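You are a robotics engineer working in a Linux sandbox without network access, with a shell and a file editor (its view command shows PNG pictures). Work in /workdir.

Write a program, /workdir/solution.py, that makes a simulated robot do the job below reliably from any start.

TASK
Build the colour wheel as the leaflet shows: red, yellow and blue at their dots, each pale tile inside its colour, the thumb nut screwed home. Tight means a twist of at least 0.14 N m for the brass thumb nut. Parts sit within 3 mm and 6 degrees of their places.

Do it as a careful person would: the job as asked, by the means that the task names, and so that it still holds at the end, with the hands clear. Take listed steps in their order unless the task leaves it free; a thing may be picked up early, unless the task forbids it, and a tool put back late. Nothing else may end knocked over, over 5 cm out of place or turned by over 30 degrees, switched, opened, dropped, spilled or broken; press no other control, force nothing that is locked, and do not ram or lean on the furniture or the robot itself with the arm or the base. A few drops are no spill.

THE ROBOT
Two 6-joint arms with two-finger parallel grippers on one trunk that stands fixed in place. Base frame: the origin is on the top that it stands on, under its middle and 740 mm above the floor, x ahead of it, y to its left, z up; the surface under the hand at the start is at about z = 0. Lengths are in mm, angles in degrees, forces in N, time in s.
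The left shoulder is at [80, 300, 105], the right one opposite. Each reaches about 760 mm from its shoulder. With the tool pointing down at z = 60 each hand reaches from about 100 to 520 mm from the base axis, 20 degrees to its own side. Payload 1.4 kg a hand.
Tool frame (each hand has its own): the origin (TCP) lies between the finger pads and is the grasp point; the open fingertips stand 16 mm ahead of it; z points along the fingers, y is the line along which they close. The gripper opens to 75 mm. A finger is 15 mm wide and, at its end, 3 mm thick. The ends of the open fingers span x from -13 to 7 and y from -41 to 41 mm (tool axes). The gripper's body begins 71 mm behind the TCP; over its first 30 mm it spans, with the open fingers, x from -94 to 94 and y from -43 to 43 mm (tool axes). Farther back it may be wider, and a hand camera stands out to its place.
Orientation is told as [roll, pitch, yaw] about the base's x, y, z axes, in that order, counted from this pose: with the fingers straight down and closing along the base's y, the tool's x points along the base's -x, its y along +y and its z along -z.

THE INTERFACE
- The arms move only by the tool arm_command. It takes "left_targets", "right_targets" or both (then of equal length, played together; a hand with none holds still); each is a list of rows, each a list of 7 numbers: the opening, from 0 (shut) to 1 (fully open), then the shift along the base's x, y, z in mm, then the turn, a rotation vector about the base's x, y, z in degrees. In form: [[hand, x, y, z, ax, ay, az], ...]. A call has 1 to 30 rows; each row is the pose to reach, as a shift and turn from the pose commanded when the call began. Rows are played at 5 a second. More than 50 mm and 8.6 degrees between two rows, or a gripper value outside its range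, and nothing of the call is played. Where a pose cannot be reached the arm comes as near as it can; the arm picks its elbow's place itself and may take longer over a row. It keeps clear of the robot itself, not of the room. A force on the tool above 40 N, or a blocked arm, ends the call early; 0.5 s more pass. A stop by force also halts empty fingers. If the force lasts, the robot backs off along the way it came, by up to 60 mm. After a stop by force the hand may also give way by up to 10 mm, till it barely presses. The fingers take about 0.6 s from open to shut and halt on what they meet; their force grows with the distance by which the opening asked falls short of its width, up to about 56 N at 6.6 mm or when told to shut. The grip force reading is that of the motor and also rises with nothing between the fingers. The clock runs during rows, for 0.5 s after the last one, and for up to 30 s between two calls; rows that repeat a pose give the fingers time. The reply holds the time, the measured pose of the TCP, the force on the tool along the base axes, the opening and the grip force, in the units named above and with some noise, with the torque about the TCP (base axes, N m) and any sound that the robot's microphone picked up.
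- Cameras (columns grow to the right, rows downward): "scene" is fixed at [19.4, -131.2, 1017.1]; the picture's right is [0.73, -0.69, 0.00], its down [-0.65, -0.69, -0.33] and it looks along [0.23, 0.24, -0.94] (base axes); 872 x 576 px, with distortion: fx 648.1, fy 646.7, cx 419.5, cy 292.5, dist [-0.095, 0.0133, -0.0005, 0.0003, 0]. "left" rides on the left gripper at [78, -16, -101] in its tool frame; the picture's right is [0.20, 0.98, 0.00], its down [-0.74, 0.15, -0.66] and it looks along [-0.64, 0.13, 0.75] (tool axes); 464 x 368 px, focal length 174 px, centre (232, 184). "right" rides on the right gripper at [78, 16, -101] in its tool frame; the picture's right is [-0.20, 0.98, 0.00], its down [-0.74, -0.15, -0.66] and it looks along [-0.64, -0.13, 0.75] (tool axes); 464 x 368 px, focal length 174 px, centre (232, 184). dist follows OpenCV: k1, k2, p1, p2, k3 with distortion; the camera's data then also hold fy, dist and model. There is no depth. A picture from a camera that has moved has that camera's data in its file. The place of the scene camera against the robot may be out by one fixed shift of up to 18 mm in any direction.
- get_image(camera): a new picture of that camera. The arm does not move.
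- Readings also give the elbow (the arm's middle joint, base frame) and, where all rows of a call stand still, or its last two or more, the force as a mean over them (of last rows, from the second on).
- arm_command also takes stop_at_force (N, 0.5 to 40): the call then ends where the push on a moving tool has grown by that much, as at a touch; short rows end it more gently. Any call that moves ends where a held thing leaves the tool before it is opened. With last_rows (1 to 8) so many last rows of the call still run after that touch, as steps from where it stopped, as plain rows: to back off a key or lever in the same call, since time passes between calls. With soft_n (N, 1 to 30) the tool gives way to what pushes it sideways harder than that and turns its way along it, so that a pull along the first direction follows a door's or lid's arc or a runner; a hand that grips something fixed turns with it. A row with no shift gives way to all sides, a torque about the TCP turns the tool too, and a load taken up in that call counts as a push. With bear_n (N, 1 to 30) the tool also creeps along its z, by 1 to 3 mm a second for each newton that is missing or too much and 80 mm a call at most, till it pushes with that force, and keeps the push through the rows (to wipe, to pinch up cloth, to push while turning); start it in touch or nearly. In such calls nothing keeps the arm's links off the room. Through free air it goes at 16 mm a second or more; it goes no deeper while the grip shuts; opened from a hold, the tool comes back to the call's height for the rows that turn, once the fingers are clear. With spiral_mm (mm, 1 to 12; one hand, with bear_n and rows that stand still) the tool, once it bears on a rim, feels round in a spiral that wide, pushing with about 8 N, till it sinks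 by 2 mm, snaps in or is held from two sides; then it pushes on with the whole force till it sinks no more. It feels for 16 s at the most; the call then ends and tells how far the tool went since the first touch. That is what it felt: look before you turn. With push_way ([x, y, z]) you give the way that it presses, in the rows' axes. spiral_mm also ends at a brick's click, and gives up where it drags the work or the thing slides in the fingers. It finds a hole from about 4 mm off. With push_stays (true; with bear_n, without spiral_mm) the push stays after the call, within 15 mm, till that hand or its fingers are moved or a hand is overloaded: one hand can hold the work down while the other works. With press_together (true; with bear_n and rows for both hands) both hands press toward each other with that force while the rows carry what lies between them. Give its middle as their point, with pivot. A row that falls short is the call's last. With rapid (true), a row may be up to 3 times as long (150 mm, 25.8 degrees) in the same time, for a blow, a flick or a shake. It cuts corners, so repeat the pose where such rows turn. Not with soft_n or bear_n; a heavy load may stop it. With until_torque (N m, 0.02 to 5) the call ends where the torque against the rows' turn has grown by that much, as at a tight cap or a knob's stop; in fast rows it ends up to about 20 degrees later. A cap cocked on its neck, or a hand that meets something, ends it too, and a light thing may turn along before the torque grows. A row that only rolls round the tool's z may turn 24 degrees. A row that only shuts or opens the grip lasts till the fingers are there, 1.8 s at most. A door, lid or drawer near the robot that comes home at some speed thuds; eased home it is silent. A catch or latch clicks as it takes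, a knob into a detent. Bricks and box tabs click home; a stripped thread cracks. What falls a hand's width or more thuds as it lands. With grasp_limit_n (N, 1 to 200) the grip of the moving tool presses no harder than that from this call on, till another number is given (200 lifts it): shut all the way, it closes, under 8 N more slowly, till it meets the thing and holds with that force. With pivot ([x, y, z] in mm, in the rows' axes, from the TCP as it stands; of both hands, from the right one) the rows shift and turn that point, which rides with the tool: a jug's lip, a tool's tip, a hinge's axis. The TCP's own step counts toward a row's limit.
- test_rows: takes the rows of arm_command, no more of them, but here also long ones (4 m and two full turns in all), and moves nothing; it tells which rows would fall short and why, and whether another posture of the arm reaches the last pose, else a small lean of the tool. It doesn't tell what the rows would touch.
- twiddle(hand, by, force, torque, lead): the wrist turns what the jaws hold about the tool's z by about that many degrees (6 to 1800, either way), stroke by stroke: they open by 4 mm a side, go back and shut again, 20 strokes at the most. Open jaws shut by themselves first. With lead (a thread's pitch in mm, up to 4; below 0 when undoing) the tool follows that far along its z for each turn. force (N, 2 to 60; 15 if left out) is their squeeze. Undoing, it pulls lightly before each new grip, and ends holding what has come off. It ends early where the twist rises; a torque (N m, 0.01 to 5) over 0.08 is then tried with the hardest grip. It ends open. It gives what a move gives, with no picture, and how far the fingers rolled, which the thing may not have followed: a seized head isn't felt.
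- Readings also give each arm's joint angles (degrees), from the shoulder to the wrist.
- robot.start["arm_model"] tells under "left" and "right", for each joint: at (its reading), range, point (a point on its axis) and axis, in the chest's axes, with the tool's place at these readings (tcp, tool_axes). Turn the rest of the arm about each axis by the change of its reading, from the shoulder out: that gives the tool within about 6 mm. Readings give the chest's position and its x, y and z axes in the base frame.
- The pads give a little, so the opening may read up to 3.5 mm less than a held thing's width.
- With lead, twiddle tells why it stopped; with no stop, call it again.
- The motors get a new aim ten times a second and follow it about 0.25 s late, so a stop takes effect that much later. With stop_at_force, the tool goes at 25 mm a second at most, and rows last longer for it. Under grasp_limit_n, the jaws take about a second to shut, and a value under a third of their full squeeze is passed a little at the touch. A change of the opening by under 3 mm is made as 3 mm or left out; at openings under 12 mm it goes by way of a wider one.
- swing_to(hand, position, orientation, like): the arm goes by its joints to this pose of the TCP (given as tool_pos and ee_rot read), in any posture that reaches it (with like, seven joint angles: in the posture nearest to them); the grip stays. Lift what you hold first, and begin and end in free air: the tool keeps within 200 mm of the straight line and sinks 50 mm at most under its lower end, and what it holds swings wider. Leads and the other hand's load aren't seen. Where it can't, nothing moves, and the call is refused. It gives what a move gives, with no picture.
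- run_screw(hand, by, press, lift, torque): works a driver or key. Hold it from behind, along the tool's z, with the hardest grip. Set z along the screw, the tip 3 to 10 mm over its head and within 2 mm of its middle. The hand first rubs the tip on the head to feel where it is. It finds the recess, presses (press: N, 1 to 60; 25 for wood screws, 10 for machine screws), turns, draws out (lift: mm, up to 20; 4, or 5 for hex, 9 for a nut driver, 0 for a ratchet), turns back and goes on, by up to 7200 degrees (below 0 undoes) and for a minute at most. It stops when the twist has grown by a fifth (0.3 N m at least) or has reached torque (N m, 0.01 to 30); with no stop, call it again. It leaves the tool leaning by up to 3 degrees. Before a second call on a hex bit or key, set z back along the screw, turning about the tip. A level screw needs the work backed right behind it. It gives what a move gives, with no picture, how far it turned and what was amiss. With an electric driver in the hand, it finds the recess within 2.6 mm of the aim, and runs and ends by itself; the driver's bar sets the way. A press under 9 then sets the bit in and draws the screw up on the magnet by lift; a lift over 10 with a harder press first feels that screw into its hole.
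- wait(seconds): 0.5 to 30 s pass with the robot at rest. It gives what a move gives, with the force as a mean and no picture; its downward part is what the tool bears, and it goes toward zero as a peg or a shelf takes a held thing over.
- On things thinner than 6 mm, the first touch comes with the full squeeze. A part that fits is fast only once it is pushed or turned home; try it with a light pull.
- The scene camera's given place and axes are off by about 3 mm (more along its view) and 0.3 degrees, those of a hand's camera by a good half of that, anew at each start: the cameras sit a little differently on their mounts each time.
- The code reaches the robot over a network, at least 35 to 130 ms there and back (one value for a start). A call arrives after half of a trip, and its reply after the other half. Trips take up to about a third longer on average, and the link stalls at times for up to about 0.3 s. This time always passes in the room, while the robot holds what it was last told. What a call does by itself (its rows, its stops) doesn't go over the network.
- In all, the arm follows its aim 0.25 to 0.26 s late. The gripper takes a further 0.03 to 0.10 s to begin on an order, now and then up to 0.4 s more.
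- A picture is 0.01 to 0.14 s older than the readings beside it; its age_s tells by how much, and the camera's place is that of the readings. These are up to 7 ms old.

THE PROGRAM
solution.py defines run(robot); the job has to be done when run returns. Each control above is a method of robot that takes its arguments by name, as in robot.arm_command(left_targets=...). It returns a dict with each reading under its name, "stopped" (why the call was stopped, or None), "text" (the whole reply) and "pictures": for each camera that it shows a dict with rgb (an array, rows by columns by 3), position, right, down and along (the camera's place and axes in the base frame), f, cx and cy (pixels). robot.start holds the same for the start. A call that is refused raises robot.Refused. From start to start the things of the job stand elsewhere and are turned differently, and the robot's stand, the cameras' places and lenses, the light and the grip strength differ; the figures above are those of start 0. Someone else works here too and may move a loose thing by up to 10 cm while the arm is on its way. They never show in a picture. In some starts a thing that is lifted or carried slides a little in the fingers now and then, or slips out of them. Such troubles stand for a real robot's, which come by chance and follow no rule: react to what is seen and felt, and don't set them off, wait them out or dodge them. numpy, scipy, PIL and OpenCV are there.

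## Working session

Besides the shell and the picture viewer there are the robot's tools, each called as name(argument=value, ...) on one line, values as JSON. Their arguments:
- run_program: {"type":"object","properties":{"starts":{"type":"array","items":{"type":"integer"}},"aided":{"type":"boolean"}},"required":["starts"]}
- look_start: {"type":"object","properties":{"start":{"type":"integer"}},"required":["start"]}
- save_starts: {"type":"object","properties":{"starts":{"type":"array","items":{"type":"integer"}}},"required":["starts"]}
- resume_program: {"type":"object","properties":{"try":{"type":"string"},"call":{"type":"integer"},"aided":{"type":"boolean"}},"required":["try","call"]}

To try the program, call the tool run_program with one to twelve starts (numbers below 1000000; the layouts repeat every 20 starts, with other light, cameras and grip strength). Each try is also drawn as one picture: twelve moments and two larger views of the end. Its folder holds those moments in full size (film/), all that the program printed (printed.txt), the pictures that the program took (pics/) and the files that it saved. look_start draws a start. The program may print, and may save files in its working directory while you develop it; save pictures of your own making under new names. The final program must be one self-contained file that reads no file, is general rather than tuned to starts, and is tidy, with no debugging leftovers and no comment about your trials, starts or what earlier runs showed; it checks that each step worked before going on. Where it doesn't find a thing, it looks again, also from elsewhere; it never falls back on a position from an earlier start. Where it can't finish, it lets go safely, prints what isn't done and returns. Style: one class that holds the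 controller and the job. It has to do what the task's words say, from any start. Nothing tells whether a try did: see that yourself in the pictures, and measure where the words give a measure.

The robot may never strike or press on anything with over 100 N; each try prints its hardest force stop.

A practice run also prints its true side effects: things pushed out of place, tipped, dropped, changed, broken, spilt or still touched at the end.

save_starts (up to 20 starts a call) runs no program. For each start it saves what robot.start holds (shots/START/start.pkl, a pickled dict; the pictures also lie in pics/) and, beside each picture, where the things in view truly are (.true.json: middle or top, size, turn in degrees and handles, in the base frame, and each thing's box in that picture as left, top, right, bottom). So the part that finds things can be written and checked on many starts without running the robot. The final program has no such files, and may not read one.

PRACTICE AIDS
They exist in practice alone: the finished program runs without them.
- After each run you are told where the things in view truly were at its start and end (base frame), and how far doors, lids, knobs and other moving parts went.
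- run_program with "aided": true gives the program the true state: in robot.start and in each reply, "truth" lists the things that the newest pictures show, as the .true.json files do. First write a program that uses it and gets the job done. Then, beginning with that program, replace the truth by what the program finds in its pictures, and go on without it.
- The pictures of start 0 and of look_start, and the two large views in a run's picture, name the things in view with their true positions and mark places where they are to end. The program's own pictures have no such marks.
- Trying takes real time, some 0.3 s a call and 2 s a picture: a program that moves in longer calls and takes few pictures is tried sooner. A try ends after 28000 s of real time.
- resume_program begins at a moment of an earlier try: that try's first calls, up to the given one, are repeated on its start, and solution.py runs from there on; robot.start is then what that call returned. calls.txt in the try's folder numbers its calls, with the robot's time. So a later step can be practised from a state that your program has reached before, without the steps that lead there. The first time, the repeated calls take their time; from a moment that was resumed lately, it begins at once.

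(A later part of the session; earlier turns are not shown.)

```bash
cd /workdir && cat src/b_arm.py && sed -n 1,420p src/c_job.py
```

```text
# -------------------------------------------------------------------------------------------- an arm

def describe_arm(start, side):
    """An arm's geometry, and room for what is learnt about it."""
    model, chest = start["arm_model"][side], np.array(start["chest position"])
    axes, tool = np.array(model["axis"], float)[JOINTS], read_tool(start, side)
    arm = SimpleNamespace(side=side, sign=1 if side == "left" else -1,
                          at=np.radians(model["at"])[JOINTS], limits=np.radians(model["range"])[JOINTS],
                          axes=axes / np.linalg.norm(axes, axis=1, keepdims=True),
                          points=np.array(model["point"])[JOINTS] + chest,
                          home=axes_pose(model["tool_axes"], model["tcp"] + chest),
                          mount=inverse(tool) @ read_camera(start["pictures"][side]),
                          errors=np.zeros(15), white=np.ones(3), aim=tool, opening=OPEN, board=None, parked=True)
    arm.joints = solve(arm, tool, arm.at)
    return arm


def forward(arm, joints):
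    """The tool's pose as the arm reads it, and its Jacobian."""
    pose, axes, points = np.eye(4), [], []
    for axis, point, angle in zip(arm.axes, arm.points, joints - arm.at):
        axes.append(pose[:3, :3] @ axis)
        points.append(pose[:3, :3] @ point + pose[:3, 3])
        link = pose_of(turn=axis * angle)
        link[:3, 3] = point - link[:3, :3] @ point
        pose = pose @ link
    pose = pose @ arm.home
    return pose, np.vstack([np.cross(axes, pose[:3, 3] - points).T, np.transpose(axes)])


def solve(arm, pose, joints):
    """Joint readings for a pose as the arm reads it, or None."""
    for _ in range(25):
        now, jacobian = forward(arm, joints)
        miss = np.r_[pose[:3, 3] - now[:3, 3], turn_of(pose @ inverse(now))]
        if abs(miss).max() < 1e-3:
            return joints
        step = np.linalg.lstsq(jacobian, miss, rcond=None)[0]
        joints = joints + step * min(1, 0.5 / abs(step).max())
    return None


def true_tool(arm, joints, errors=None):
    """Where the tool really is. The errors are six joint offsets, six of the camera's mount and a shift."""
    errors = arm.errors if errors is None else errors
    return moved(forward(arm, joints + errors[:6])[0], errors[12:])


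def true_mount(arm, errors=None):
    """Where the camera really sits in the tool's frame."""
    errors = arm.errors if errors is None else errors
    return arm.mount @ pose_of(errors[6:9], errors[9:12])


def bearing(arm, pose):
    """Direction from the arm's base to a pose."""
    return np.arctan2(pose[1, 3] - arm.points[0, 1], pose[0, 3] - arm.points[0, 0])


def joints_for(arm, tool):
    """Joint readings that truly bring the tool to this pose, whatever the joints' limits, or None."""
    heading = bearing(arm, tool @ pose_of((-44, 0, -120)))
    roll = wrap(yaw_of(tool @ DOWN) - heading)
    seed = np.r_[heading / arm.axes[0, 2], np.radians([25, 85, 60, 90]), roll / arm.axes[5, 2]]
    joints = solve(arm, moved(tool, -arm.errors[12:]), seed)
    return None if joints is None else joints - arm.errors[:6]


def leeway(arm, joints):
    """How far the joints are from their limits."""
    if joints is None:
        return -np.inf
    return min((joints - arm.limits[:, 0]).min(), (arm.limits[:, 1] - joints).min())


def joints_leaning(arm, tool):
    """Joint readings for the pose, with the fingers leaning outward as far as the wrist's limit demands."""
    heading = bearing(arm, tool)
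    for lean in np.arange(0, 45, 2) * DEG:
        joints = joints_for(arm, moved(tool, turn=lean * np.array([np.sin(heading), -np.cos(heading), 0])))
        if leeway(arm, joints) > 2 * DEG:
            return joints
    return None


def joints_pushing(arm, tool, force):
    """The joints' aim with which the tool, held at this pose, pushes with this force."""
    joints = joints_leaning(arm, tool)
    return None if joints is None else joints + forward(arm, joints)[1][:3].T @ force / STIFFNESS


def upright(x, y, z, yaw, lean=0.0):
    """A tool pose with the fingers down, or leaning away from the camera."""
    return level_pose(x, y, z, yaw) @ DOWN @ pose_of(turn=(0, -lean, 0))


# ----------------------------------------------------------------------------------------- the parts

def list_parts():
    """The parts in the leaflet's order, each with its colour and its seat in the board's frame."""
    def part(name, shape, tint, seat):
        return SimpleNamespace(name=name, shape=shape, tint=tint, seat=seat, placed=False,
                               seen=None, near=np.array([330, 0]), fallen=False, failures=[], misses=[])

    parts = [part(f"{kind} {name} tile", shape, tints[k],
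                  level_pose(0, 0, POCKET_Z - LATTICE_Z, angle * DEG) @ pose_of((shape.seat_radius, 0, 0)))
             for k, (kind, shape) in enumerate((("large", LARGE), ("pale", SMALL)))
             for name, (angle, *tints) in COLOURS.items()]
    z = 0.0
    for name, shape, tint in (("spacer", SPACER, (29, 0.5)), ("pointer", POINTER, None),
                              ("thumb nut", NUT, (42, 0.78))):
        parts.append(part(name, shape, tint, level_pose(0, 0, z, POINTER_YAW)))
        z += shape.top
    return parts


def colour_misfit(part, colours):
    """How far the colours seen of a thing are from a part's; up to about 16 it may be that part."""
    def misfit(hue, saturation, value, doubt):
        if part.tint is None:
            return (np.maximum(0, value - 0.3) / 0.06) ** 2
        spread = 16 if 90 < part.tint[0] < 320 else 8
        return (wrap(hue - part.tint[0], 360) / spread) ** 2 + ((saturation - part.tint[1]) / 0.09) ** 2 + doubt

    return np.average([min(misfit(*colour.T).min(), 30) for colour in colours],
                      weights=[len(colour) ** -0.5 for colour in colours])


def tipped(out, up, tilt, twist):
    """A tile's pose in the frame of its seat at a stage of TIPPING."""
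    return pose_of((out, 0, up), (0, -tilt * DEG, twist * DEG))


def entry_of(part):
    """The pose, in the frame of its seat, in which a part is lined up."""
    if part.shape.hole:
        return pose_of((0, 0, POST_Z - LATTICE_Z - part.seat[2, 3] + HOVER))
    return tipped(*TIPPING[0][:4])


def alike_poses(shape, pose):
    """The poses in which a part looks the same."""
    return [pose @ level_pose(0, 0, 0, yaw) for yaw in np.arange(0, 2 * np.pi - 1e-6, shape.period or np.pi / 6)]


def grasps_of(shape):
    """Poses of the tool in a part's frame, each with a cost, the upright ones first."""
    grasps, yaws = [], range(-105, 106, 15) if shape is SMALL else range(-180, 180, 15)
    if shape is POINTER or shape is ON_EDGE:
        yaws = (0, 180)
    for lean, cost in zip(np.radians([0, 10, -10, 20, 30, -20, -30]), (0, 1.5, 4.5, 6, 12, 16, 22)):
        z = shape.grip_z + TIP * (np.cos(lean) - 1) + 5 * abs(np.sin(lean))     # the fingertips stay as high
        grasps += [(upright(0, 0, z, yaw * DEG, lean), cost) for yaw in yaws]
    return grasps


def clearance(points, opening):
    """How far these points in the tool's frame are, at least, from the fingers and the gap between them."""
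    x, y, z = points[points[:, 2] < TIP].T
    depth = (TIP - z) / 74
    beside = [-6 - 56 * depth - x, x - 5 - 5 * depth, abs(y) - opening / 2 - 3 - 20 * depth]
    return np.max(beside, axis=0).min(initial=np.inf)


def merit(fit):
    """How well a thing's edges matched, less what its tilt makes doubtful."""
    return fit.worth - 0.6 * np.arccos(min(1, fit.pose[2, 2]))


class ColourWheel:
    """The controller of both arms, and the job."""

    def __init__(self, robot):
        self.robot, self.reply = robot, robot.start
        self.arms = [describe_arm(robot.start, side) for side in ("left", "right")]
        self.parts = list_parts()
        self.pointer, self.nut = self.parts[-2:]
        self.held = None                        # the part in hand
        self.taken, self.grip = None, None      # its pose in the tool's frame when it was taken, and now
        self.homes = []                         # where the parts lay at first
        self.far = 510.0                        # the leaflet stands beyond this x
        self.tight = False

    # ---------------------------------------------------------------------------------------- moving

    def command(self, arm, rows, aim, **options):
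        """Play rows that end at this aim. False if the arm was stopped; its aim is then where it stands."""
        self.reply = self.robot.arm_command(**{arm.side + "_targets": rows}, **options)
        tool = read_tool(self.reply, arm.side)
        self.read_joints(arm, tool)
        self.log('call', 'arm_command', arm, {arm.side + '_targets': rows, **options})  #DEV
        stopped = self.reply["stopped"] or "out of reach" in self.reply["text"]
        arm.aim = tool if stopped else aim
        return not stopped

    def read_joints(self, arm, tool):
        """Take over the arm's joint readings, refined by the finer reading of its tool."""
        coarse = np.radians(self.reply[arm.side + "_joint angles"])[JOINTS]
        fine = solve(arm, tool, coarse)
        arm.joints = coarse if fine is None else fine

    def width(self, arm):
        return self.reply[arm.side + "_width"]

    def tool(self, arm):
        return true_tool(arm, arm.joints)

    def play(self, arm, path):
        """Send an arm along these joint readings, about one row for each. False if it was stopped."""
        poses = [arm.aim]
        for pose in (forward(arm, joints)[0] for joints in path if joints is not None):
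            last = poses[-1]
            shift, turn = pose[:3, 3] - last[:3, 3], turn_of(pose @ inverse(last))
            steps = int(max(np.linalg.norm(shift) / 48, np.linalg.norm(turn) / (8.3 * DEG))) + 1
            poses += [moved(last, shift * k / steps, turn * k / steps) for k in range(1, steps + 1)]
        poses.pop(0)
        while poses:
            rows = []
            while poses and len(rows) < 30:
                turn = turn_of(poses[0] @ inverse(arm.aim)) / DEG
                if np.linalg.norm(turn) > 165:
                    break
                last = poses.pop(0)
                rows.append(np.r_[arm.opening / OPEN, last[:3, 3] - arm.aim[:3, 3], turn].tolist())
            if not self.command(arm, rows, last):
                return False
        return True

    def ease_along(self, arm, legs, fade=10):
        """Short moves, each a pose, the push there and a number of rows, with a dither against sticking."""
        path = [solve(arm, arm.aim, arm.joints)]
        for pose, force, rows in legs:
            goal = joints_pushing(arm, pose, np.array(force, float))
            if goal is None or path[0] is None:
                return False
            path += list(np.linspace(path[-1], goal, rows + 1)[1:])
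        path = path[1:] + path[-1:] * fade
        return self.play(arm, [joints + DITHER * (-1) ** k * min(1, (len(path) - 1 - k) / fade)
                               for k, joints in enumerate(path)])

    def ease_to(self, arm, tool):
        """A short move through free air, from which the arm's lag is learnt unless something holds the hand up."""
        distance = np.linalg.norm(tool[:3, 3] - self.tool(arm)[:3, 3])
        arrived = self.ease_along(arm, [(tool, (0, 0, 0), int(distance / 7) + 1)])
        read = read_tool(self.reply, arm.side)
        lag = read[:3, 3] - arm.aim[:3, 3]
        if arrived and (lag[2] < 0 or self.reply[arm.side + "_force"][2] < 4):
            arm.aim = moved(arm.aim, np.where(abs(lag) > 4, 0.8, [0.5, 0.5, 0.2]) * lag,
                            0.4 * turn_of(read @ inverse(arm.aim)))

    def touch_down(self, arm, tool):
        """Lower the hand till it rests lightly on something that is expected at this pose."""
        for beyond in (7, 12):
            self.ease_along(arm, [(moved(tool, (0, 0, -beyond)), (0, 0, 0), 5)], 6)
            if self.tool(arm)[2, 3] > tool[2, 3] - beyond + 5:
                return True
        return False

    def vertical(self, arm, start, z, pace=20.0):
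        """Joint readings that take the tool from a pose straight up or down to a height."""
        heights = np.linspace(start[2, 3], z, int(abs(z - start[2, 3]) / pace) + 2)[1:]
        return [joints_leaning(arm, at_height(start, height)) for height in heights]

    def cruising_height(self, arm, tool):
        """The TCP height at which the hand and its load pass over the knobs and, near it, over the post."""
        below, span = (self.held.shape.grip_z, max(50, self.held.shape.span)) if self.held else (16, 50)
        near = np.clip((span + 80 - gap(tool, arm.board)) / 50, 0, 1) if arm.board is not None else 1
        return below + 54 + 36 * near

    def travel(self, arm, goal):
        """Up, across and down to a tool pose. False if the arm didn't get there."""
        if arm.parked:
            for other in self.arms:
                if not other.parked:
                    self.park(other)
        arm.parked = False
        here = self.tool(arm)
        above = [at_height(pose, max(pose[2, 3], self.cruising_height(arm, pose))) for pose in (here, goal)]
        first, last = (joints_leaning(arm, pose) for pose in above)
        if first is None or last is None:
            return False
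        path = self.vertical(arm, here, above[0][2, 3]) + [first]
        steps = int(max(gap(here, goal) / 32, abs(last - first).max() / (7 * DEG))) + 2
        for share in np.linspace(0, 1, steps + 1)[1:]:
            pose = true_tool(arm, first + (last - first) * share)
            pose[0, 3] = min(pose[0, 3], max(here[0, 3], goal[0, 3]) + 5)
            z = (1 - share) * above[0][2, 3] + share * above[1][2, 3]
            path.append(joints_leaning(arm, at_height(pose, max(z, self.cruising_height(arm, pose)))))
        path += [last] + self.vertical(arm, above[1], goal[2, 3])
        self.play(arm, path + path[-1:])
        return np.linalg.norm(self.tool(arm)[:3, 3] - goal[:3, 3]) < 16

    def rise(self, arm, by, pace=10.0):
        here = self.tool(arm)
        path = self.vertical(arm, here, here[2, 3] + by, pace)
        self.play(arm, path + path[-1:])

    def set_jaws(self, arm, opening, **options):
        """Open or shut the jaws while the hand stands still."""
        arm.opening = opening
        self.command(arm, [[opening / OPEN, 0, 0, 0, 0, 0, 0]] * 2, arm.aim, **options)

    def park(self, arm):
        """Move a hand out of the other one's way."""
        arm.parked = False
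        self.travel(arm, upright(330, arm.sign * 450, 120, arm.sign * 0.4))
        arm.parked = True

    # --------------------------------------------------------------------------------------- looking

    def look(self, arm):
        """A new view from an arm's camera."""
        picture = self.robot.get_image(camera=arm.side)["pictures"][arm.side]
        self.read_joints(arm, read_camera(picture) @ inverse(arm.mount))
        tool = self.tool(arm)
        self.log('view', arm, picture, SimpleNamespace(pose=tool @ true_mount(arm)))  #DEV
        return make_view(picture, tool @ true_mount(arm), tool, self.width(arm) + 1, arm.white)

    def fit_board(self, view, pose, spread):
        """Refine the board's pose on the edges that its tiles leave in sight."""
        view = SimpleNamespace(**{**vars(view), "hidden": view.hidden.copy()})
        for part in self.parts:
            if part.placed:
                hide(view, part.shape, pose @ part.seat @ pose_of((0, 0, 4)), 1)
        sigma = (10, 10, 4 * spread, spread, spread, 10)
        fit = fit_edges(view, None, levelled(pose, LATTICE_Z), sigma, (6, 4, 2.5, 1.5, 1.5))
        self.note('board', fit.share, fit.count, fit.pose[:3, 3], turn_of(fit.pose) / DEG)  #DEV
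        self.log('fit', None, fit)  #DEV
        return fit.pose if fit.share > 0.6 and fit.count > 70 else None

    def find_board(self, arm, view, spread=0.5):
        """Bring the board's pose up to date from a picture; spread is how far (degrees) the hand may lean."""
        pose = self.fit_board(view, arm.board, spread)
        if pose is None:
            self.note('BOARD LOST')  #DEV
            fit = spot_board(view, self.tool(arm)[:3, 3], [np.zeros(2)])
            pose = None if fit is None else self.fit_board(view, fit.pose, spread)
            if pose is None:
                return False
            change = levelled(pose, LATTICE_Z) @ inverse(levelled(arm.board, LATTICE_Z))
            for other in self.arms:
                other.board = None if other.board is None else change @ other.board
        arm.board = pose
        return True

    def seek_board(self, arm):
        """Look for the board from several sides, and give the picture that shows it."""
        self.note('SEEK BOARD')  #DEV
        for turn, lean in ((0, 0), (50, 0), (-50, 0), (0, 15), (0, -15)):
            self.travel(arm, self.viewpoint(arm, arm.board, turn * DEG, lean * DEG, 145))
            view = self.look(arm)
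            if self.find_board(arm, view, 1.0):
                return view
        raise RuntimeError("the board can't be found")

    def look_at_board(self, arm):
        """A picture that shows the board: from where the hand is or, failing that, from elsewhere."""
        view = self.look(arm)
        return view if self.find_board(arm, view) else self.seek_board(arm)

    def viewpoint(self, arm, target, turn, lean, z=125):
        """A tool pose that looks at a target, turned by so much from the arm's own heading."""
        yaw = bearing(arm, target) + turn
        place = target[:2, 3] - (40 + 200 * lean) * np.array([np.cos(yaw), np.sin(yaw)])
        base = arm.points[0, :2]
        radius = np.linalg.norm(place - base)
        return upright(*(base + (place - base) * np.clip(radius, 210, 390) / radius), z, yaw, lean)

    def fit_errors(self, arm, sightings, touched=False):
        """Choose the arm's errors so that all sightings show one level board. Gives the worst misfit."""
        spread = np.r_[np.array([0.6, 0.6, 0.6, 4, 3, 2]) * DEG, [2] * 3, [0.15 * DEG] * 3]
        noise = np.array([0.8, 0.8, 0.5, 0.1 * DEG, 0.1 * DEG, 0.2 * DEG])

        def boards(errors):
            return [true_tool(arm, joints, errors) @ true_mount(arm, errors) @ seen for joints, seen in sightings]

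        def misfits(values):
            errors, board = values[:15], inverse(level_pose(*values[15:17], LATTICE_Z, values[17]))
            tip = carry(inverse(true_mount(arm, errors) @ sightings[-1][1]), np.array([0, 0, TIP]))
            at_home = true_tool(arm, arm.at, errors)[:3, 3] - arm.home[:3, 3]
            return np.concatenate([offset_of(board @ pose) / noise for pose in boards(errors)]
                                  + [[touched * tip[2] / 0.2], errors[:12] / spread, at_home / (3, 3, 12)])

        last = boards(arm.errors)[-1]
        result = least_squares(misfits, np.r_[arm.errors, last[:2, 3], yaw_of(last)], x_scale="jac")
        arm.errors = result.x[:15]
        arm.board = boards(arm.errors)[-1]
        self.note('calib', arm.side, arm.errors[:6] / DEG, arm.errors[6:9], arm.errors[12:], 'worst', abs(result.fun[:-15]).max(), 'board', arm.board[:3, 3], yaw_of(arm.board) / DEG)  #DEV
        return abs(result.fun[:-15]).max()

    def calibrate(self, arm):
        """Learn an arm's errors and its camera's colour cast from several views of the board."""
        tilts = [np.array([a, b]) * DEG for a in (-4, 0, 4) for b in (-4, 0, 4)]
        for x, y in ((310, 100), (260, 40), (330, 180), (240, 140)):
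            self.travel(arm, upright(x, arm.sign * y, 140, -arm.sign * 0.4))
            view = self.look(arm)
            fit = spot_board(view, self.tool(arm)[:3, 3], tilts)
            if fit is None:
                continue
            sightings, whites = [(arm.joints, inverse(view.pose) @ fit.pose)], [rim_colours(view, fit.pose)]
            worst = self.fit_errors(arm, sightings)
            for turn, lean, z in ((75, 0, 125), (0, -12, 110), (-75, 0, 125), (0, 18, 125)):
                self.travel(arm, self.viewpoint(arm, arm.board, turn * DEG, lean * DEG, z))
                view = self.look(arm)
                if self.find_board(arm, view, 3 / len(sightings)):
                    sightings.append((arm.joints, inverse(view.pose) @ arm.board))
                    whites.append(rim_colours(view, arm.board))
                    worst = self.fit_errors(arm, sightings)
            arm.white = white_of(np.vstack(whites))
            self.note('white', arm.white)  #DEV
            if len(sightings) >= 4 and worst < 5 and self.touch_rim(arm):
                sightings.append((arm.joints, inverse(self.tool(arm) @ true_mount(arm)) @ arm.board))
                worst = self.fit_errors(arm, sightings, True)
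                self.rise(arm, 30)
                if worst < 5:
                    return
        raise RuntimeError("the board can't be found")

    def touch_rim(self, arm):
        """Rest the shut fingertips on the board's rim and look at the board from there."""
        heading = bearing(arm, arm.board)
        x, y = arm.board[:2, 3] - DOT_RADIUS * np.array([np.cos(heading), np.sin(heading)])
        tool = upright(x, y, LATTICE_Z + TIP, heading)
        arm.opening = 0
        self.travel(arm, moved(tool, (0, 0, 20)))
        self.ease_to(arm, moved(tool, (0, 0, 9)))
        return self.touch_down(arm, tool) and self.find_board(arm, self.look(arm))

    def recognise(self, arm, view):
        """Add the loose things in a picture to those seen before."""
        loose = [part for part in self.parts if not part.placed]
        fits = []
        for shape in (LARGE, SMALL, SPACER, POINTER, NUT):
            alike = [part for part in loose if part.shape is shape]
            fits += [fit for fit in (spot_parts(view, shape, self.tool(arm)[:3, 3], TRAY_Z, FLAT) if alike else [])
                     if fit.worth > shape.least and gap(fit.pose, arm.board) > BOARD_RADIUS
                     and min(colour_misfit(part, fit.colours) for part in alike) < 16]
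        self.share_out(fits)

    def share_out(self, fits=()):
        """Decide by shape and colour which of the loose things, known or newly seen, is which part."""
        loose, things = [part for part in self.parts if not part.placed], []
        for fit in sorted([part.seen for part in loose if part.seen] + list(fits), key=lambda fit: -fit.worth):
            same = next((thing for thing in things if gap(thing.pose, fit.pose) < 22), None)
            if same is None and fit.pose[0, 3] < self.far:
                things.append(fit)
            elif same and same.shape is fit.shape:
                same.colours = same.colours + fit.colours
        misfits = np.array([[colour_misfit(part, thing.colours) if thing.shape is part.shape else np.inf
                             for thing in things] for part in loose])
        likely = misfits < np.minimum(16, misfits.min(0) + 4)
        costs = np.where(likely, misfits + [20 * (1 - thing.worth) for thing in things], 30)
        choice = dict(zip(*linear_sum_assignment(costs)))
        for k, part in enumerate(loose):
            before = part.seen  #DEV
            part.seen = things[choice[k]] if k in choice and likely[k, choice[k]] else None
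            if part.seen and before is not part.seen: self.log('fit', part.shape, part.seen); self.note('  saw', part.name, part.seen.worth, part.seen.pose[:3, 3], yaw_of(part.seen.pose) / DEG, part.seen.colours[0][0], misfits[k, choice[k]], 'SWAP' if before and gap(before.pose, part.seen.pose) > 22 else '')  #DEV

    def recognise_fallen(self, arm, view, part):
        """Look for a part that fell: it may lie askew, on the board or on other parts, and the nut on the post."""
        def plausible(fit):
            return (fit.worth > part.shape.least and colour_misfit(part, fit.colours) < 7
                    and fit.pose[0, 3] < self.far and (fit.pose[2, 3] < 45 or gap(fit.pose, arm.board) < 5)
                    and all(np.linalg.norm(fit.pose[:3, 3] - pose[:3, 3]) > 8 for pose in others)
                    and sum(gap(fit.pose, pose) < 18 for pose in part.misses) < 3)

        others = [arm.board @ other.seat if other.placed else other.seen.pose for other in self.parts
                  if other is not part and other.shape is part.shape and (other.placed or other.seen)]
        ways = list(product(POSTURES if part is self.nut else [part.shape], (TRAY_Z, POCKET_Z, LATTICE_Z)))
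        ways += [(NUT, LATTICE_Z + part.seat[2, 3] + 6)] if part is self.nut else []
        fits = [fit for shape, floor in ways for fit in spot_parts(view, shape, self.tool(arm)[:3, 3], floor, ASKEW)
                if plausible(fit)]
        for fit in fits: self.note('  fallen?', _shape_name(fit.shape), fit.worth, fit.share, fit.pose[:3, 3], turn_of(fit.pose) / DEG, colour_misfit(part, fit.colours))  #DEV
        part.seen = max(fits, key=lambda fit: fit.worth - colour_misfit(part, fit.colours) / 40, default=None)
        if part.seen: self.log('fit', part.seen.shape, part.seen)  #DEV

    def peer_at(self, arm, place, turn=0.0):
        """A view of a place on the table from close by."""
        arm.opening = OPEN
        tool = self.viewpoint(arm, level_pose(*place, 0, 0), turn, -8 * DEG, 90)
        self.travel(arm, at_height(tool, max(90, self.cruising_height(arm, tool))))
        return self.look(arm)

    def examine(self, arm, nut):
        """Tell from three sides which way up the fallen nut lies, if that's what was seen."""
        where, fits = nut.seen.pose, []
        for turn in (50, -50, 0):
            view = self.peer_at(arm, where[:2, 3], turn * DEG)
            fits += [fit for shape in POSTURES for fit in spot_parts(view, shape, where[:3, 3], where[2, 3], ASKEW)
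                     if gap(fit.pose, where) < 18 and colour_misfit(nut, fit.colours) < 16]
        for fit in fits: self.note('  posture?', _shape_name(fit.shape), fit.worth, merit(fit), fit.pose[:3, 3], turn_of(fit.pose) / DEG, colour_misfit(nut, fit.colours))  #DEV
        nut.shape = max(POSTURES, key=lambda shape: sum(max(0, merit(fit) - 0.4) for fit in fits if fit.shape is shape))
        nut.seen = max((fit for fit in fits if fit.shape is nut.shape and fit.worth > 0.6), key=merit, default=None)
        self.note('EXAMINED', _shape_name(nut.shape), nut.seen and nut.seen.pose[:3, 3], 'true', self.truth(nut, where))  #DEV
        if not nut.seen:
            nut.misses.append(where)

    def survey(self, arm):
        """Look over the tray on this arm's side of the board."""
        middle = arm.board[1, 3] + arm.sign * 265
        arm.opening = OPEN
        for x, y, lean in ((380, -50, 0), (250, -50, -12), (250, 50, -12), (380, 50, 0)):
            self.travel(arm, upright(x, middle + arm.sign * y, 90, 0, lean * DEG))
            self.recognise(arm, self.look(arm))

    def search(self, part):
        """Look for a part all over the table, first near where it was last; then once more, as if it had fallen."""
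        self.note('SEARCH', part.name)  #DEV
        places = [part.near] + [np.array([x, y]) for x in (200, 310, 420) for y in range(-480, 481, 120)]
        places.sort(key=lambda place: np.linalg.norm(place - part.near))
        for fallen, (x, y) in product((part.fallen or part.shape.lie is not None, True), places):
            arm, part.fallen = self.arms[int(y < 0)], fallen
            view = self.peer_at(arm, (x + 20, y))
            self.recognise(arm, view)
```

```bash
cd /workdir && sed -n 420,915p src/c_job.py
```

```text
            self.recognise(arm, view)
            if fallen and not part.seen:
                self.recognise_fallen(arm, view, part)
            if fallen and part.seen and part is self.nut:
                self.examine(arm, part)
            if part.seen:
                return
        raise RuntimeError(f"the {part.name} can't be found")

    # -------------------------------------------------------------------------------------- planning

    def strain(self, arm, tool):
        """How awkward a tool pose is: near a joint's limit, the arm's base, the mast, the post or the leaflet."""
        corners, post = carry(tool, BODY), carry(inverse(tool), raised([arm.board[:2, 3]], POST_Z))
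        from_base, from_mast = (np.linalg.norm(corners[:, :2] - xy, axis=1).min() for xy in (arm.points[0, :2], 0))
        if from_base < 80 or from_mast < 60 or (np.hypot(*post[0, :2]) > 10 and clearance(post, 20) < 8):
            return np.inf
        room = leeway(arm, joints_for(arm, tool))
        if room < 3.5 * DEG:
            return np.inf
        overhang = (corners[:, 0] - 0.55 * corners[:, 2]).max() - self.far + 10
        return (7 * DEG / room) ** 2 + max(0, 100 - from_base) / 4 + max(0, overhang) / 5

    def crowding(self, arm, part, tool):
        """How awkward it is for the open fingers that the knobs and the pointer on the board are so near."""
        points = [np.zeros((0, 3))]
        for other in self.parts:
            if other.placed:
                shape, pose = other.shape, inverse(tool) @ arm.board @ other.seat
                points.append(carry(pose, raised(circle(12) * shape.radius, shape.top)))
                points += [carry(pose, raised(shape.points, shape.face))] if shape is POINTER else []
        return 3 * max(0, 5 - clearance(np.vstack(points), 2 * part.shape.radius + 11))

    def best_move(self, part, source, targets, entry, upright_only=False):
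        """The cheapest (cost, arm, grasp, target) that takes a part from a pose to one of an arm's targets."""
        best = (np.inf, None, None, None)
        for arm in self.arms:
            for grasp, cost in grasps_of(part.shape):
                if cost >= best[0] or (cost and upright_only):
                    break
                cost += 3 * sum(side == arm.side and np.linalg.norm(turn_of(failed @ inverse(grasp))) < 25 * DEG
                                for side, failed in part.failures)
                cost += self.strain(arm, source @ grasp)
                cost += self.crowding(arm, part, source @ grasp) if part.fallen else 0
                for target in targets(arm):
                    total = cost
                    for pose in (target @ entry, target):
                        total += self.strain(arm, pose @ grasp) / 2 if total < best[0] else 0
                    if total < best[0]:
                        best = (total, arm, grasp, target)
        return best

    def free_spot(self, part, yaw):
        """A pose with this yaw on the bare table between the arms, and the room that a part has there."""
        obstacles = [((0, 0), 60), (self.arms[0].board[:2, 3], BOARD_RADIUS)] + [(xy, 70) for xy in self.homes]
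        obstacles += [(other.seen.pose[:2, 3], other.shape.span) for other in self.parts
                      if other.seen and other is not part]
        places = np.array(list(product(np.arange(100, self.far - 100, 10), range(-120, 121, 10))))
        outlines = places[:, None] + carry(level_pose(0, 0, 0, yaw), raised(part.shape.points[::3], 0))[:, :2]
        room = np.min([np.linalg.norm(outlines - xy, axis=2).min(1) - radius for xy, radius in obstacles], axis=0)
        best = np.argmax(np.minimum(room, 35) - np.linalg.norm(places - (210, 0), axis=1) / 20)
        return level_pose(*places[best], 0, yaw), room[best]

    def plan(self, part):
        """The arm, grasp and target for a part's next move, and the step that ends it: in its place, or on the way."""
        def direct(source):
            return self.best_move(part, source, lambda arm: alike_poses(part.shape, arm.board @ part.seat),
                                  entry_of(part), part.shape is NUT)

        if part.shape.lie is not None:
            return self.plan_turn(part)
        lying, deliver = levelled(part.seen.pose), self.insert
        cost, *move = (np.inf,) if part.fallen else direct(lying)
        for yaw in np.arange(0, part.shape.period or 1e-3, np.pi / 6):
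            spot, room = self.free_spot(part, yaw)
            onward = 3.5 + max(0, 20 - room) / 2
            onward += direct(spot)[0] if onward + 0.5 < cost else np.inf
            if onward < cost:
                stops = alike_poses(part.shape, spot)
                first, *way = self.best_move(part, lying, lambda arm: stops, pose_of((0, 0, 15)))
                if first + onward < cost:
                    cost, move, deliver = first + onward, way, self.set_down
        if cost == np.inf:
            raise RuntimeError(f"the {part.name} is out of reach")
        self.note('PLAN', part.name, move[0].side, 'cost', cost, 'yaw', yaw_of(move[1] @ DOWN) / DEG, 'lean', tilt_of(move[1]) / DEG, 'relay', deliver == self.set_down, move[2][:2, 3])  #DEV
        return (*move, deliver)

    def plan_turn(self, nut):
        """The same for a nut that isn't upright: to the middle of an emptied tray, or a quarter turn there."""
        def strain(arm, pose):
            return self.strain(arm, pose @ first) + self.strain(arm, pose @ last)

        first, last = (upright(0, 0, z, 0, lean * DEG) @ pose_of((0, 0, 4 - TIP)) for z, lean in nut.shape.stroke)
        lying, spots = levelled(nut.seen.pose), {}
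        for arm in self.arms:
            x, y = np.mean([xy for xy in self.homes if arm.sign * (xy[1] - arm.board[1, 3]) > 0], axis=0)
            poses = [level_pose(x - 30, y, TRAY_Z, yaw * DEG) for yaw in range(0, 360, 10)]
            spots[arm.side] = [pose for pose in poses if strain(arm, pose) < 1]
            pose = min(alike_poses(nut.shape, lying), key=lambda pose: strain(arm, pose))
            if gap(pose, poses[0]) < 35 and strain(arm, pose) < 4:
                self.note('PLAN turn', arm.side, _shape_name(nut.shape), strain(arm, pose), yaw_of(pose) / DEG)  #DEV
                nut.seen.pose = pose
                return arm, first, pose @ last @ inverse(first), self.turn_over
        cost, *move = self.best_move(nut, lying, lambda arm: spots[arm.side], pose_of((0, 0, 15)))
        if cost == np.inf:
            raise RuntimeError("the thumb nut is out of reach")
        self.note('PLAN to turn', move[0].side, _shape_name(nut.shape), cost, move[2][:2, 3], yaw_of(move[2]) / DEG)  #DEV
        return (*move, self.set_down)

    # -------------------------------------------------------------------------------------- handling

    def refit(self, view, part, slack):
        """Bring a lying part's pose up to date if it is still there, give or take the slack."""
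        thing, play = part.seen, ASKEW if part.fallen else FLAT
        steps = {0, -slack, slack}
        fits = [fit_edges(view, part.shape, moved(thing.pose, shift), (8, 8, *play, 8), (6, 4, 2.5, 1.5, 1.5))
                for shift in product(steps, steps, steps if part.fallen else [0])]
        fit = max((fit for fit in fits if fit.pose[2, 3] > LOWEST), key=share_of, default=None)
        if fit is None:
            return False
        glares = part.shape.lie is not None     # the nut's flat faces do, to a hand that leans back
        colour = thing.colours[0] if glares else colour_of(view, part.shape, fit.pose)
        self.note('refit', fit.share, fit.count, offset_of(inverse(thing.pose) @ fit.pose)[:3], 'z', fit.pose[2, 3], 'tilt', tilt_of(fit.pose) / DEG, colour[0], colour_misfit(part, [colour]))  #DEV
        self.log('fit', part.shape, fit)  #DEV
        if fit.share < part.shape.least or fit.count < 30 or colour_misfit(part, [colour]) > 25:
            return False
        thing.pose, thing.colours = fit.pose if part.fallen else levelled(fit.pose), thing.colours + [colour]
        return True

    def approach(self, arm, part, grasp):
        """Bring the open fingers just above a part's grip, following it in pictures. False if it isn't there."""
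        def above(height):
            return moved(levelled(thing.pose) @ grasp, (0, 0, height))

        thing = part.seen
        arm.opening, part.near = 2 * part.shape.radius + 11, thing.pose[:2, 3]
        self.travel(arm, above(32))
        view = self.look(arm)
        if not self.refit(view, part, 9):
            self.note('MOVED', part.name)  #DEV
            part.seen = None
            self.recognise(arm, view)
            return False
        if gap(self.tool(arm), above(32)) > 7:
            self.ease_to(arm, above(28))
        for tolerance in (2.5, 2.5, 4):
            self.ease_to(arm, above(8))
            self.refit(self.look(arm), part, 0)
            if gap(self.tool(arm), above(8)) < tolerance:
                self.share_out()
                return part.seen is thing
        self.note('NO APPROACH')  #DEV
        return False

    def pick(self, arm, part, grasp):
        """Feel for the height of a part that the fingers are above, and lift it. False if that fails."""
        shape, lying = part.shape, levelled(part.seen.pose)
        resting = moved(grasp, (0, 0, -carry(grasp, FINGER)[:, 2].min() if shape.hole else 0))
        touched = self.touch_down(arm, lying @ resting)
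        felt = self.tool(arm)[2, 3] - resting[2, 3]
        if felt > max(0, lying[2, 3]) + (12 if part.fallen else 7):
            self.note('BLOCKED', felt - lying[2, 3])  #DEV
            return False
        if touched:
            lying[2, 3] = felt
        if shape.hole or not touched:
            self.ease_to(arm, lying @ grasp)
        for squeeze in (15, 200):               # gently till the fingers meet the part, then with all their force
            self.set_jaws(arm, 0, grasp_limit_n=squeeze)
        self.held, self.taken = part, inverse(self.tool(arm)) @ lying
        self.note('shut', self.width(arm), 'touched', touched, 'z', lying[2, 3], 'seen', part.seen.pose[2, 3], 'off', (grasp @ self.taken)[:3, 3])  #DEV
        self.taken[1, 3] = 0
        self.grip = self.taken
        if self.holding(arm):
            part.misses = []
            self.rise(arm, 30)
            view = self.look(arm)
            if part is self.nut and shape is not ON_EDGE and view.pose[2, 2] > -0.9:    # its boss shows aslant
                self.note('SIDES', [self.fit_held(arm, view, s).share for s in (NUT, OVERTURNED)], _shape_name(shape))  #DEV
                part.shape = max(NUT, OVERTURNED, key=lambda side: self.fit_held(arm, view, side).share)
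                part.seen.shape = part.shape
            if self.check_grip(arm, view):
                return True
        self.let_go(arm)
        return False

    def holding(self, arm):
        """Whether the jaws are as wide as the part in hand."""
        return abs(self.width(arm) + 1.5 - 2 * self.held.shape.radius) < 4

    def let_go(self, arm):
        """Open the jaws a little and draw them up; a part that they no longer hold counts as fallen."""
        part, pose = self.held, self.tool(arm) @ self.grip
        part.near, part.seen.pose = pose[:2, 3], levelled(pose, min(TRAY_Z, pose[2, 3]))
        part.fallen, self.held = not self.holding(arm), None
        if part.fallen:
            self.note('LOST', part.name, self.width(arm), pose[:3, 3])  #DEV
            print(f"The {part.name} isn't in the fingers.")
            part.seen = None
        self.set_jaws(arm, 2 * part.shape.radius + 11)
        self.rise(arm, 30)

    def fit_held(self, arm, view, shape):
        """Fit a shape to what the fingers hold; that may have slid along the pads."""
        tool = self.tool(arm)
        return max((fit_edges(view, shape, tool @ pose_of((shift, 0, 0)) @ self.grip, (3, 0.5, 0.3, 0.4, 0.4, 6),
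                              prior=tool @ self.taken, axes=tool) for shift in (0, -2.5, 2.5)), key=share_of)

    def check_grip(self, arm, view):
        """Measure how the held part sits in the fingers, and hide it in the view. False if it's gone."""
        shape, tool = self.held.shape, self.tool(arm)
        if not self.holding(arm):
            return False
        fit = self.fit_held(arm, view, shape)
        loose = max((fit_edges(view, shape, tool @ pose_of((0, 0, dz)) @ self.grip, (2, 0.5, 5, 1, 8, 6), (6, 4, 2.5, 1.5, 1.5), tool @ self.taken, tool) for dz in (0, 5)), key=share_of)  #DEV
        self.log('fit', shape, fit)  #DEV
        self.note('grip', fit.share, fit.count, 'change', offset_of(inverse(tool @ self.taken) @ fit.pose) / [1, 1, 1, DEG, DEG, DEG], 'at', (inverse(tool) @ fit.pose)[:3, 3], 'loose', loose.share, (inverse(tool) @ loose.pose)[:3, 3], turn_of(inverse(tool) @ loose.pose @ inverse(self.taken)) / DEG, 'true', self.truth(self.held, fit.pose))  #DEV
        self.grip = inverse(tool) @ fit.pose
        hide(view, shape, fit.pose, 3)
        return True

    def hand_for(self, pose):
        """The tool pose that holds the part in this pose."""
        return pose @ inverse(self.grip)

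    def held_offset(self, arm, pose):
        """How far the held part is from a pose, in that pose's axes."""
        return offset_of(inverse(pose) @ self.tool(arm) @ self.grip)

    def set_down(self, arm, target):
        """Leave the held part in this pose on the table or a tray. False if it fell."""
        part = self.held
        if self.holding(arm):
            self.travel(arm, self.hand_for(moved(target, (0, 0, 15))))
        if self.holding(arm):
            self.touch_down(arm, self.hand_for(target))
        self.let_go(arm)
        return not part.fallen

    def turn_over(self, arm, target):
        """Set the nut down nearly a quarter turn on, from where it tips into its next posture. False if it fell."""
        nut, lying = self.held, self.held.seen.pose
        if self.set_down(arm, target):
            nut.shape = nut.seen.shape = nut.shape.turned
            nut.seen.pose = lying
        return not nut.fallen

    def line_up(self, arm, entry):
        """Hold the part at a pose in the board's frame, going by pictures that show both. False if that fails."""
        for _ in range(8):
            goal = self.hand_for(arm.board @ entry)
            if not self.holding(arm) or leeway(arm, joints_for(arm, goal)) < 2 * DEG:
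                return False
            high = gap(goal, self.tool(arm)) > 15
            if high:
                self.travel(arm, at_height(goal, max(goal[2, 3] + 8, self.cruising_height(arm, goal))))
            else:
                if self.tool(arm)[2, 3] > goal[2, 3] + 20:
                    self.travel(arm, moved(goal, (0, 0, 8)))
                self.ease_to(arm, goal)
            view = self.look(arm)
            if not self.check_grip(arm, view):
                return False
            if not self.find_board(arm, view):
                self.seek_board(arm)
                continue
            miss = self.held_offset(arm, arm.board @ entry)
            self.note('lineup', miss / [1, 1, 1, DEG, DEG, DEG])  #DEV
            if not high and np.hypot(*miss[:2]) < 1.8:
                break
        return np.linalg.norm(self.held_offset(arm, arm.board @ entry)[:3]) < 5

    def tip_in(self, arm, seat):
        """Dip a tile's inner edge into its pocket, slide it against the inner wall and lay it flat."""
        self.ease_along(arm, [(self.hand_for(seat @ tipped(*place)), seat[:3, :3] @ (-inward, 0, -down), rows)
                              for *place, inward, down, rows in TIPPING[1:]], 6)
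        self.note('TIPPED', self.held.name, self.held_offset(arm, seat) / [1, 1, 1, DEG, DEG, DEG])  #DEV
        return self.held_offset(arm, seat)[2] < 2.5

    def slip_on(self, arm, seat):
        """Feel a part onto the post in a small spiral and lower it; the nut must stop at its thread."""
        def leg(x, y, z, rows, push=0.0):
            return self.hand_for(seat @ pose_of((x, y, z))), (0, 0, -push), rows

        top = entry_of(self.held)[2, 3] - HOVER
        spiral = np.c_[fan(0, 4 * np.pi, 11) * np.linspace(2, 4.5, 11)[:, None], top - np.linspace(4, 7, 11)]
        self.ease_along(arm, [leg(0, 0, top - 4, 6), *(leg(*place, 2) for place in spiral), leg(0, 0, top - 10, 5)], 6)
        self.note('SLIPPED', self.held.name, top, self.held_offset(arm, seat) / [1, 1, 1, DEG, DEG, DEG])  #DEV
        sunk = top - self.held_offset(arm, seat)[2]
        if self.held.shape is NUT:
            return 3.2 < sunk < 8
        if sunk < 4:
            return False
        self.ease_along(arm, [leg(0, 0, top / 3, 6), leg(0, 0, 0, 6, 2.5)], 6)
        self.note('LOWERED', self.held.name, self.held_offset(arm, seat) / [1, 1, 1, DEG, DEG, DEG])  #DEV
        return self.held_offset(arm, seat)[2] < 3

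    def insert(self, arm, target):
        """Bring the held part to its seat and leave it there. False if it was put back or fell."""
        part = self.held
        seat = inverse(arm.board) @ target
        for _ in range(2):
            if part.shape is OVERTURNED or not self.line_up(arm, seat @ entry_of(part)):
                break
            if (self.slip_on if part.shape.hole else self.tip_in)(arm, arm.board @ seat) and self.holding(arm):
                self.let_go(arm)
                part.seen, part.placed = None, part.shape is NUT or self.seated(arm, part)
                part.fallen = not part.placed
                return part.placed
            self.rise(arm, entry_of(part)[2, 3] - self.held_offset(arm, arm.board @ seat)[2], 4)
        self.note('PUT BACK', part.name)  #DEV
        self.set_down(arm, part.seen.pose)
        return False

    def seated(self, arm, part):
        """Whether the part that was just let go is seen in its place."""
        view = self.look_at_board(arm)
        fit = fit_edges(view, part.shape, arm.board @ part.seat, (1, 1, 0.3, 0.3, 0.3, 1.5), (2.5, 1.5, 1.5))
        self.log('fit', part.shape, fit)  #DEV
        self.note('seated', part.name, fit.share, fit.count, offset_of(inverse(arm.board @ part.seat) @ fit.pose) / [1, 1, 1, DEG, DEG, DEG], colour_misfit(part, [colour_of(view, part.shape, fit.pose)]), 'NOT SEATED' if fit.share <= 0.35 else '')  #DEV
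        return fit.share > 0.35

    # -------------------------------------------------------------------------------------- screwing

    def nut_hand(self, arm, yaw, height):
        """The tool pose that grips the nut when that stands so high above its seat."""
        return upright(*arm.board[:2, 3], LATTICE_Z + self.nut.seat[2, 3] + height + NUT.grip_z + 3, yaw)

    def longest_stroke(self, arm):
        """The longest run of clockwise yaws, up to a good half turn, through which an arm can turn the nut."""
        runs = [[]]
        for yaw in bearing(arm, arm.board) + np.arange(119, -120, -7) * DEG:
            free = all(self.strain(arm, self.nut_hand(arm, yaw, height)) < 6 for height in (0, 10))
            runs.append(runs[-1] + [yaw] if free else [])
        return max(runs, key=len)[-29:]

    def nut_height(self, arm, estimate):
        """How high the nut stands above its seat, sought near an estimate; that itself if a picture doesn't tell."""
        view = self.look(arm)
        if not self.find_board(arm, view):
            return estimate
        seat = levelled(arm.board) @ self.nut.seat
        fit = max((fit_edges(view, NUT, moved(seat, (0, 0, z)), (0.3, 0.3, 3, 0.3, 0.3, 1), (2.5, 1.5, 1.5))
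                   for z in (estimate - 2, estimate, estimate + 2)), key=share_of)
        self.log('fit', NUT, fit)  #DEV
        self.note('NUT seen', fit.share, fit.count, (inverse(seat) @ fit.pose)[:3, 3])  #DEV
        return fit.pose[2, 3] - seat[2, 3] if fit.share > NUT.least else estimate

    def swing_round_nut(self, arm, yaw, height):
        """Bring the open fingers round the nut at this yaw."""
        goal, here = self.nut_hand(arm, yaw, height), self.tool(arm)
        arm.opening = 2 * NUT.radius + 12
        if gap(goal, here) > 5 or here[2, 3] > goal[2, 3] + 12:
            self.travel(arm, moved(goal, (0, 0, 20)))
            self.look_at_board(arm)
            self.travel(arm, self.nut_hand(arm, yaw, height + 20))
        else:
            heading = bearing(arm, arm.board)
            start = heading + wrap(yaw_of(here @ DOWN) - heading)
            yaws = np.linspace(start, yaw, int(abs(yaw - start) / (7.5 * DEG)) + 2)
            self.play(arm, [joints_leaning(arm, self.nut_hand(arm, step, height)) for step in yaws])
        self.ease_to(arm, self.nut_hand(arm, yaw, height))

    def turn_nut(self, arm, yaws, height, push):
        """Turn the gripped nut through these yaws while bearing down on it. Gives the twist that is read."""
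        path = [joints_pushing(arm, self.nut_hand(arm, yaw, height), np.array([0, 0, -push])) for yaw in yaws]
        self.play(arm, path + path[-1:] * 2)
        self.note('nut turned', yaw_of(self.tool(arm) @ DOWN) / DEG, self.width(arm), self.reply[arm.side + '_force'], self.reply[arm.side + '_ft_torque'], (inverse(self.nut_hand(arm, yaws[-1], height)) @ self.tool(arm))[:3, 3])  #DEV
        return self.reply[arm.side + "_ft_torque"][2]

    def tighten(self, arm, stroke, height, twists):
        """One stroke in small steps, pressing the board down so that it stays put. True if the nut got tight.

        The twists read so far are nearly all the wrist's own friction, so only what exceeds their median counts.
        """
        self.turn_nut(arm, stroke[:1], height, 5)
        tight = False
        for yaw in np.arange(stroke[0], stroke[-1], -3.5 * DEG):
            twists.append(self.turn_nut(arm, [yaw], height, 10))
            beyond = np.array(twists[-5:]) - np.median(twists)
            tight = beyond[-1] > TIGHT + 0.16 or beyond.mean() > TIGHT + 0.08
            if tight or self.reply["stopped"] or self.width(arm) < 2 * NUT.radius - 4:
                break
        hand = self.tool(arm)
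        self.play(arm, [joints_pushing(arm, hand, np.array([0, 0, -push])) for push in (8, 6, 4, 2, 0, 0)])
        self.note('NUT tight', tight, beyond, np.median(twists))  #DEV
        return tight

    def screw_home(self, nut):
        """Run the nut down in long, light strokes, and tighten it when it is near the pointer."""
        arm, stroke = max(((arm, self.longest_stroke(arm)) for arm in self.arms), key=lambda pair: len(pair[1]))
        self.note('NUT stroke', arm.side, len(stroke))  #DEV
        if len(stroke) < 3:
            raise RuntimeError("the thumb nut is out of reach")
        drop = PITCH * (stroke[0] - stroke[-1]) / (2 * np.pi)
        height, expected, twists, tight = 8.0, 10.0, [], False
        while not tight and expected > -10:
            self.swing_round_nut(arm, stroke[0], height)
            height, expected = self.nut_height(arm, max(0, height - drop)), expected - drop
            last = min(height, expected) < drop + 0.7
            if last: self.checkpoint('tighten')  #DEV
            self.set_jaws(arm, 0, grasp_limit_n=45 if last else 15)
            nut.placed = abs(self.width(arm) - 2 * NUT.radius) < 4
            if nut.placed and last:
                tight = self.tighten(arm, stroke, height, twists)
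            elif nut.placed:
                twists.append(self.turn_nut(arm, stroke, height, 1.5))
            self.set_jaws(arm, 2 * NUT.radius + 12)
            if not nut.placed:
                nut.fallen, height = True, 8.0
                self.install(nut)
        self.rise(arm, 25)
        self.tight = tight and self.nut_height(arm, height) < 2.5

    # --------------------------------------------------------------------------------------- the job

    def install(self, part):
        """Get a part into its place, in as many moves and tries as that takes."""
        for _ in range(30):
            if part.shape is NUT and part.failures and not part.fallen:
                self.straighten_pointer()
            if not part.seen:
                self.search(part)
            if part.shape is NUT and min(gap(part.seen.pose, arm.board) for arm in self.arms) < 5:
                part.seen, part.placed = None, True     # it fell onto the post
                return
            arm, grasp, target, deliver = self.plan(part)
            lying = part.seen.pose
            if not (self.approach(arm, part, grasp) and self.pick(arm, part, grasp) and deliver(arm, target)):
                print(f"The {part.name} needs another try.")
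                part.failures.append((arm.side, grasp))
                part.misses.append(lying)
            elif part.placed:
                return
        raise RuntimeError(f"the {part.name} doesn't go into its place")

    def straighten_pointer(self):
        """Put the pointer on anew if a mishap with the nut has knocked it round."""
        arm = self.arms[int(self.arms[0].board[1, 3] < 0)]
        view = self.seek_board(arm)
        seat = arm.board @ self.pointer.seat
        fit = max((fit_edges(view, POINTER, seat @ level_pose(0, 0, 0, yaw), (1, 1, 0.3, 0.3, 0.3, 4), (3, 2, 1.5))
                   for yaw in np.arange(-90, 90, 4) * DEG), key=share_of)
        self.note('POINTER', fit.share, fit.count, offset_of(inverse(seat) @ fit.pose)[:3], yaw_of(inverse(seat) @ fit.pose) / DEG)  #DEV
        if fit.share > 0.5 and abs(yaw_of(inverse(seat) @ fit.pose)) > 4 * DEG:
            fit.shape, fit.worth, fit.colours = POINTER, fit.share, [colour_of(view, POINTER, fit.pose)]
            self.pointer.seen, self.pointer.placed = fit, False
            self.install(self.pointer)

    def prepare(self):
        """Calibrate the arms, and find the board and every part."""
        for arm in self.arms:
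            self.calibrate(arm)
            self.survey(arm)
        for part in self.parts:
            if not part.seen:
                self.search(part)
        self.homes = [part.seen.pose[:2, 3] for part in self.parts if part.seen]
        self.far = sorted(x for x, _ in self.homes)[-2] + 45
        self.share_out()

    def assemble(self):
        """Put the parts in place in the leaflet's order, and screw the nut home."""
        for part in self.parts:
            if part.placed: continue  #DEV
            self.checkpoint('before ' + part.name)  #DEV
            self.install(part)
        self.checkpoint('nut on')  #DEV
        self.screw_home(self.nut)

    def finish(self):
        """Put down what is still in hand, clear the hands away and tell what is left undone."""
        for arm in self.arms:
            if not arm.parked:
                with suppress(self.robot.Refused):
                    if self.held:
                        self.set_down(arm, levelled(self.held.seen.pose))
                    self.park(arm)
        undone = [f"the {part.name} isn't in its place" for part in self.parts if not part.placed]
        undone += [] if self.tight else ["the thumb nut isn't tight"]
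        print("Not done: " + "; ".join(undone) if undone else "The colour wheel is built and its nut is tight.")

    def work(self):
        """Do the whole job."""
        try:
            self.prepare()
            self.assemble()
        except (RuntimeError, self.robot.Refused) as trouble:
            print("Stopped:", trouble)
            self.note('FAIL', trouble)  #DEV
        finally:
            self.finish()


def run(robot):
    ColourWheel(robot).work()
```

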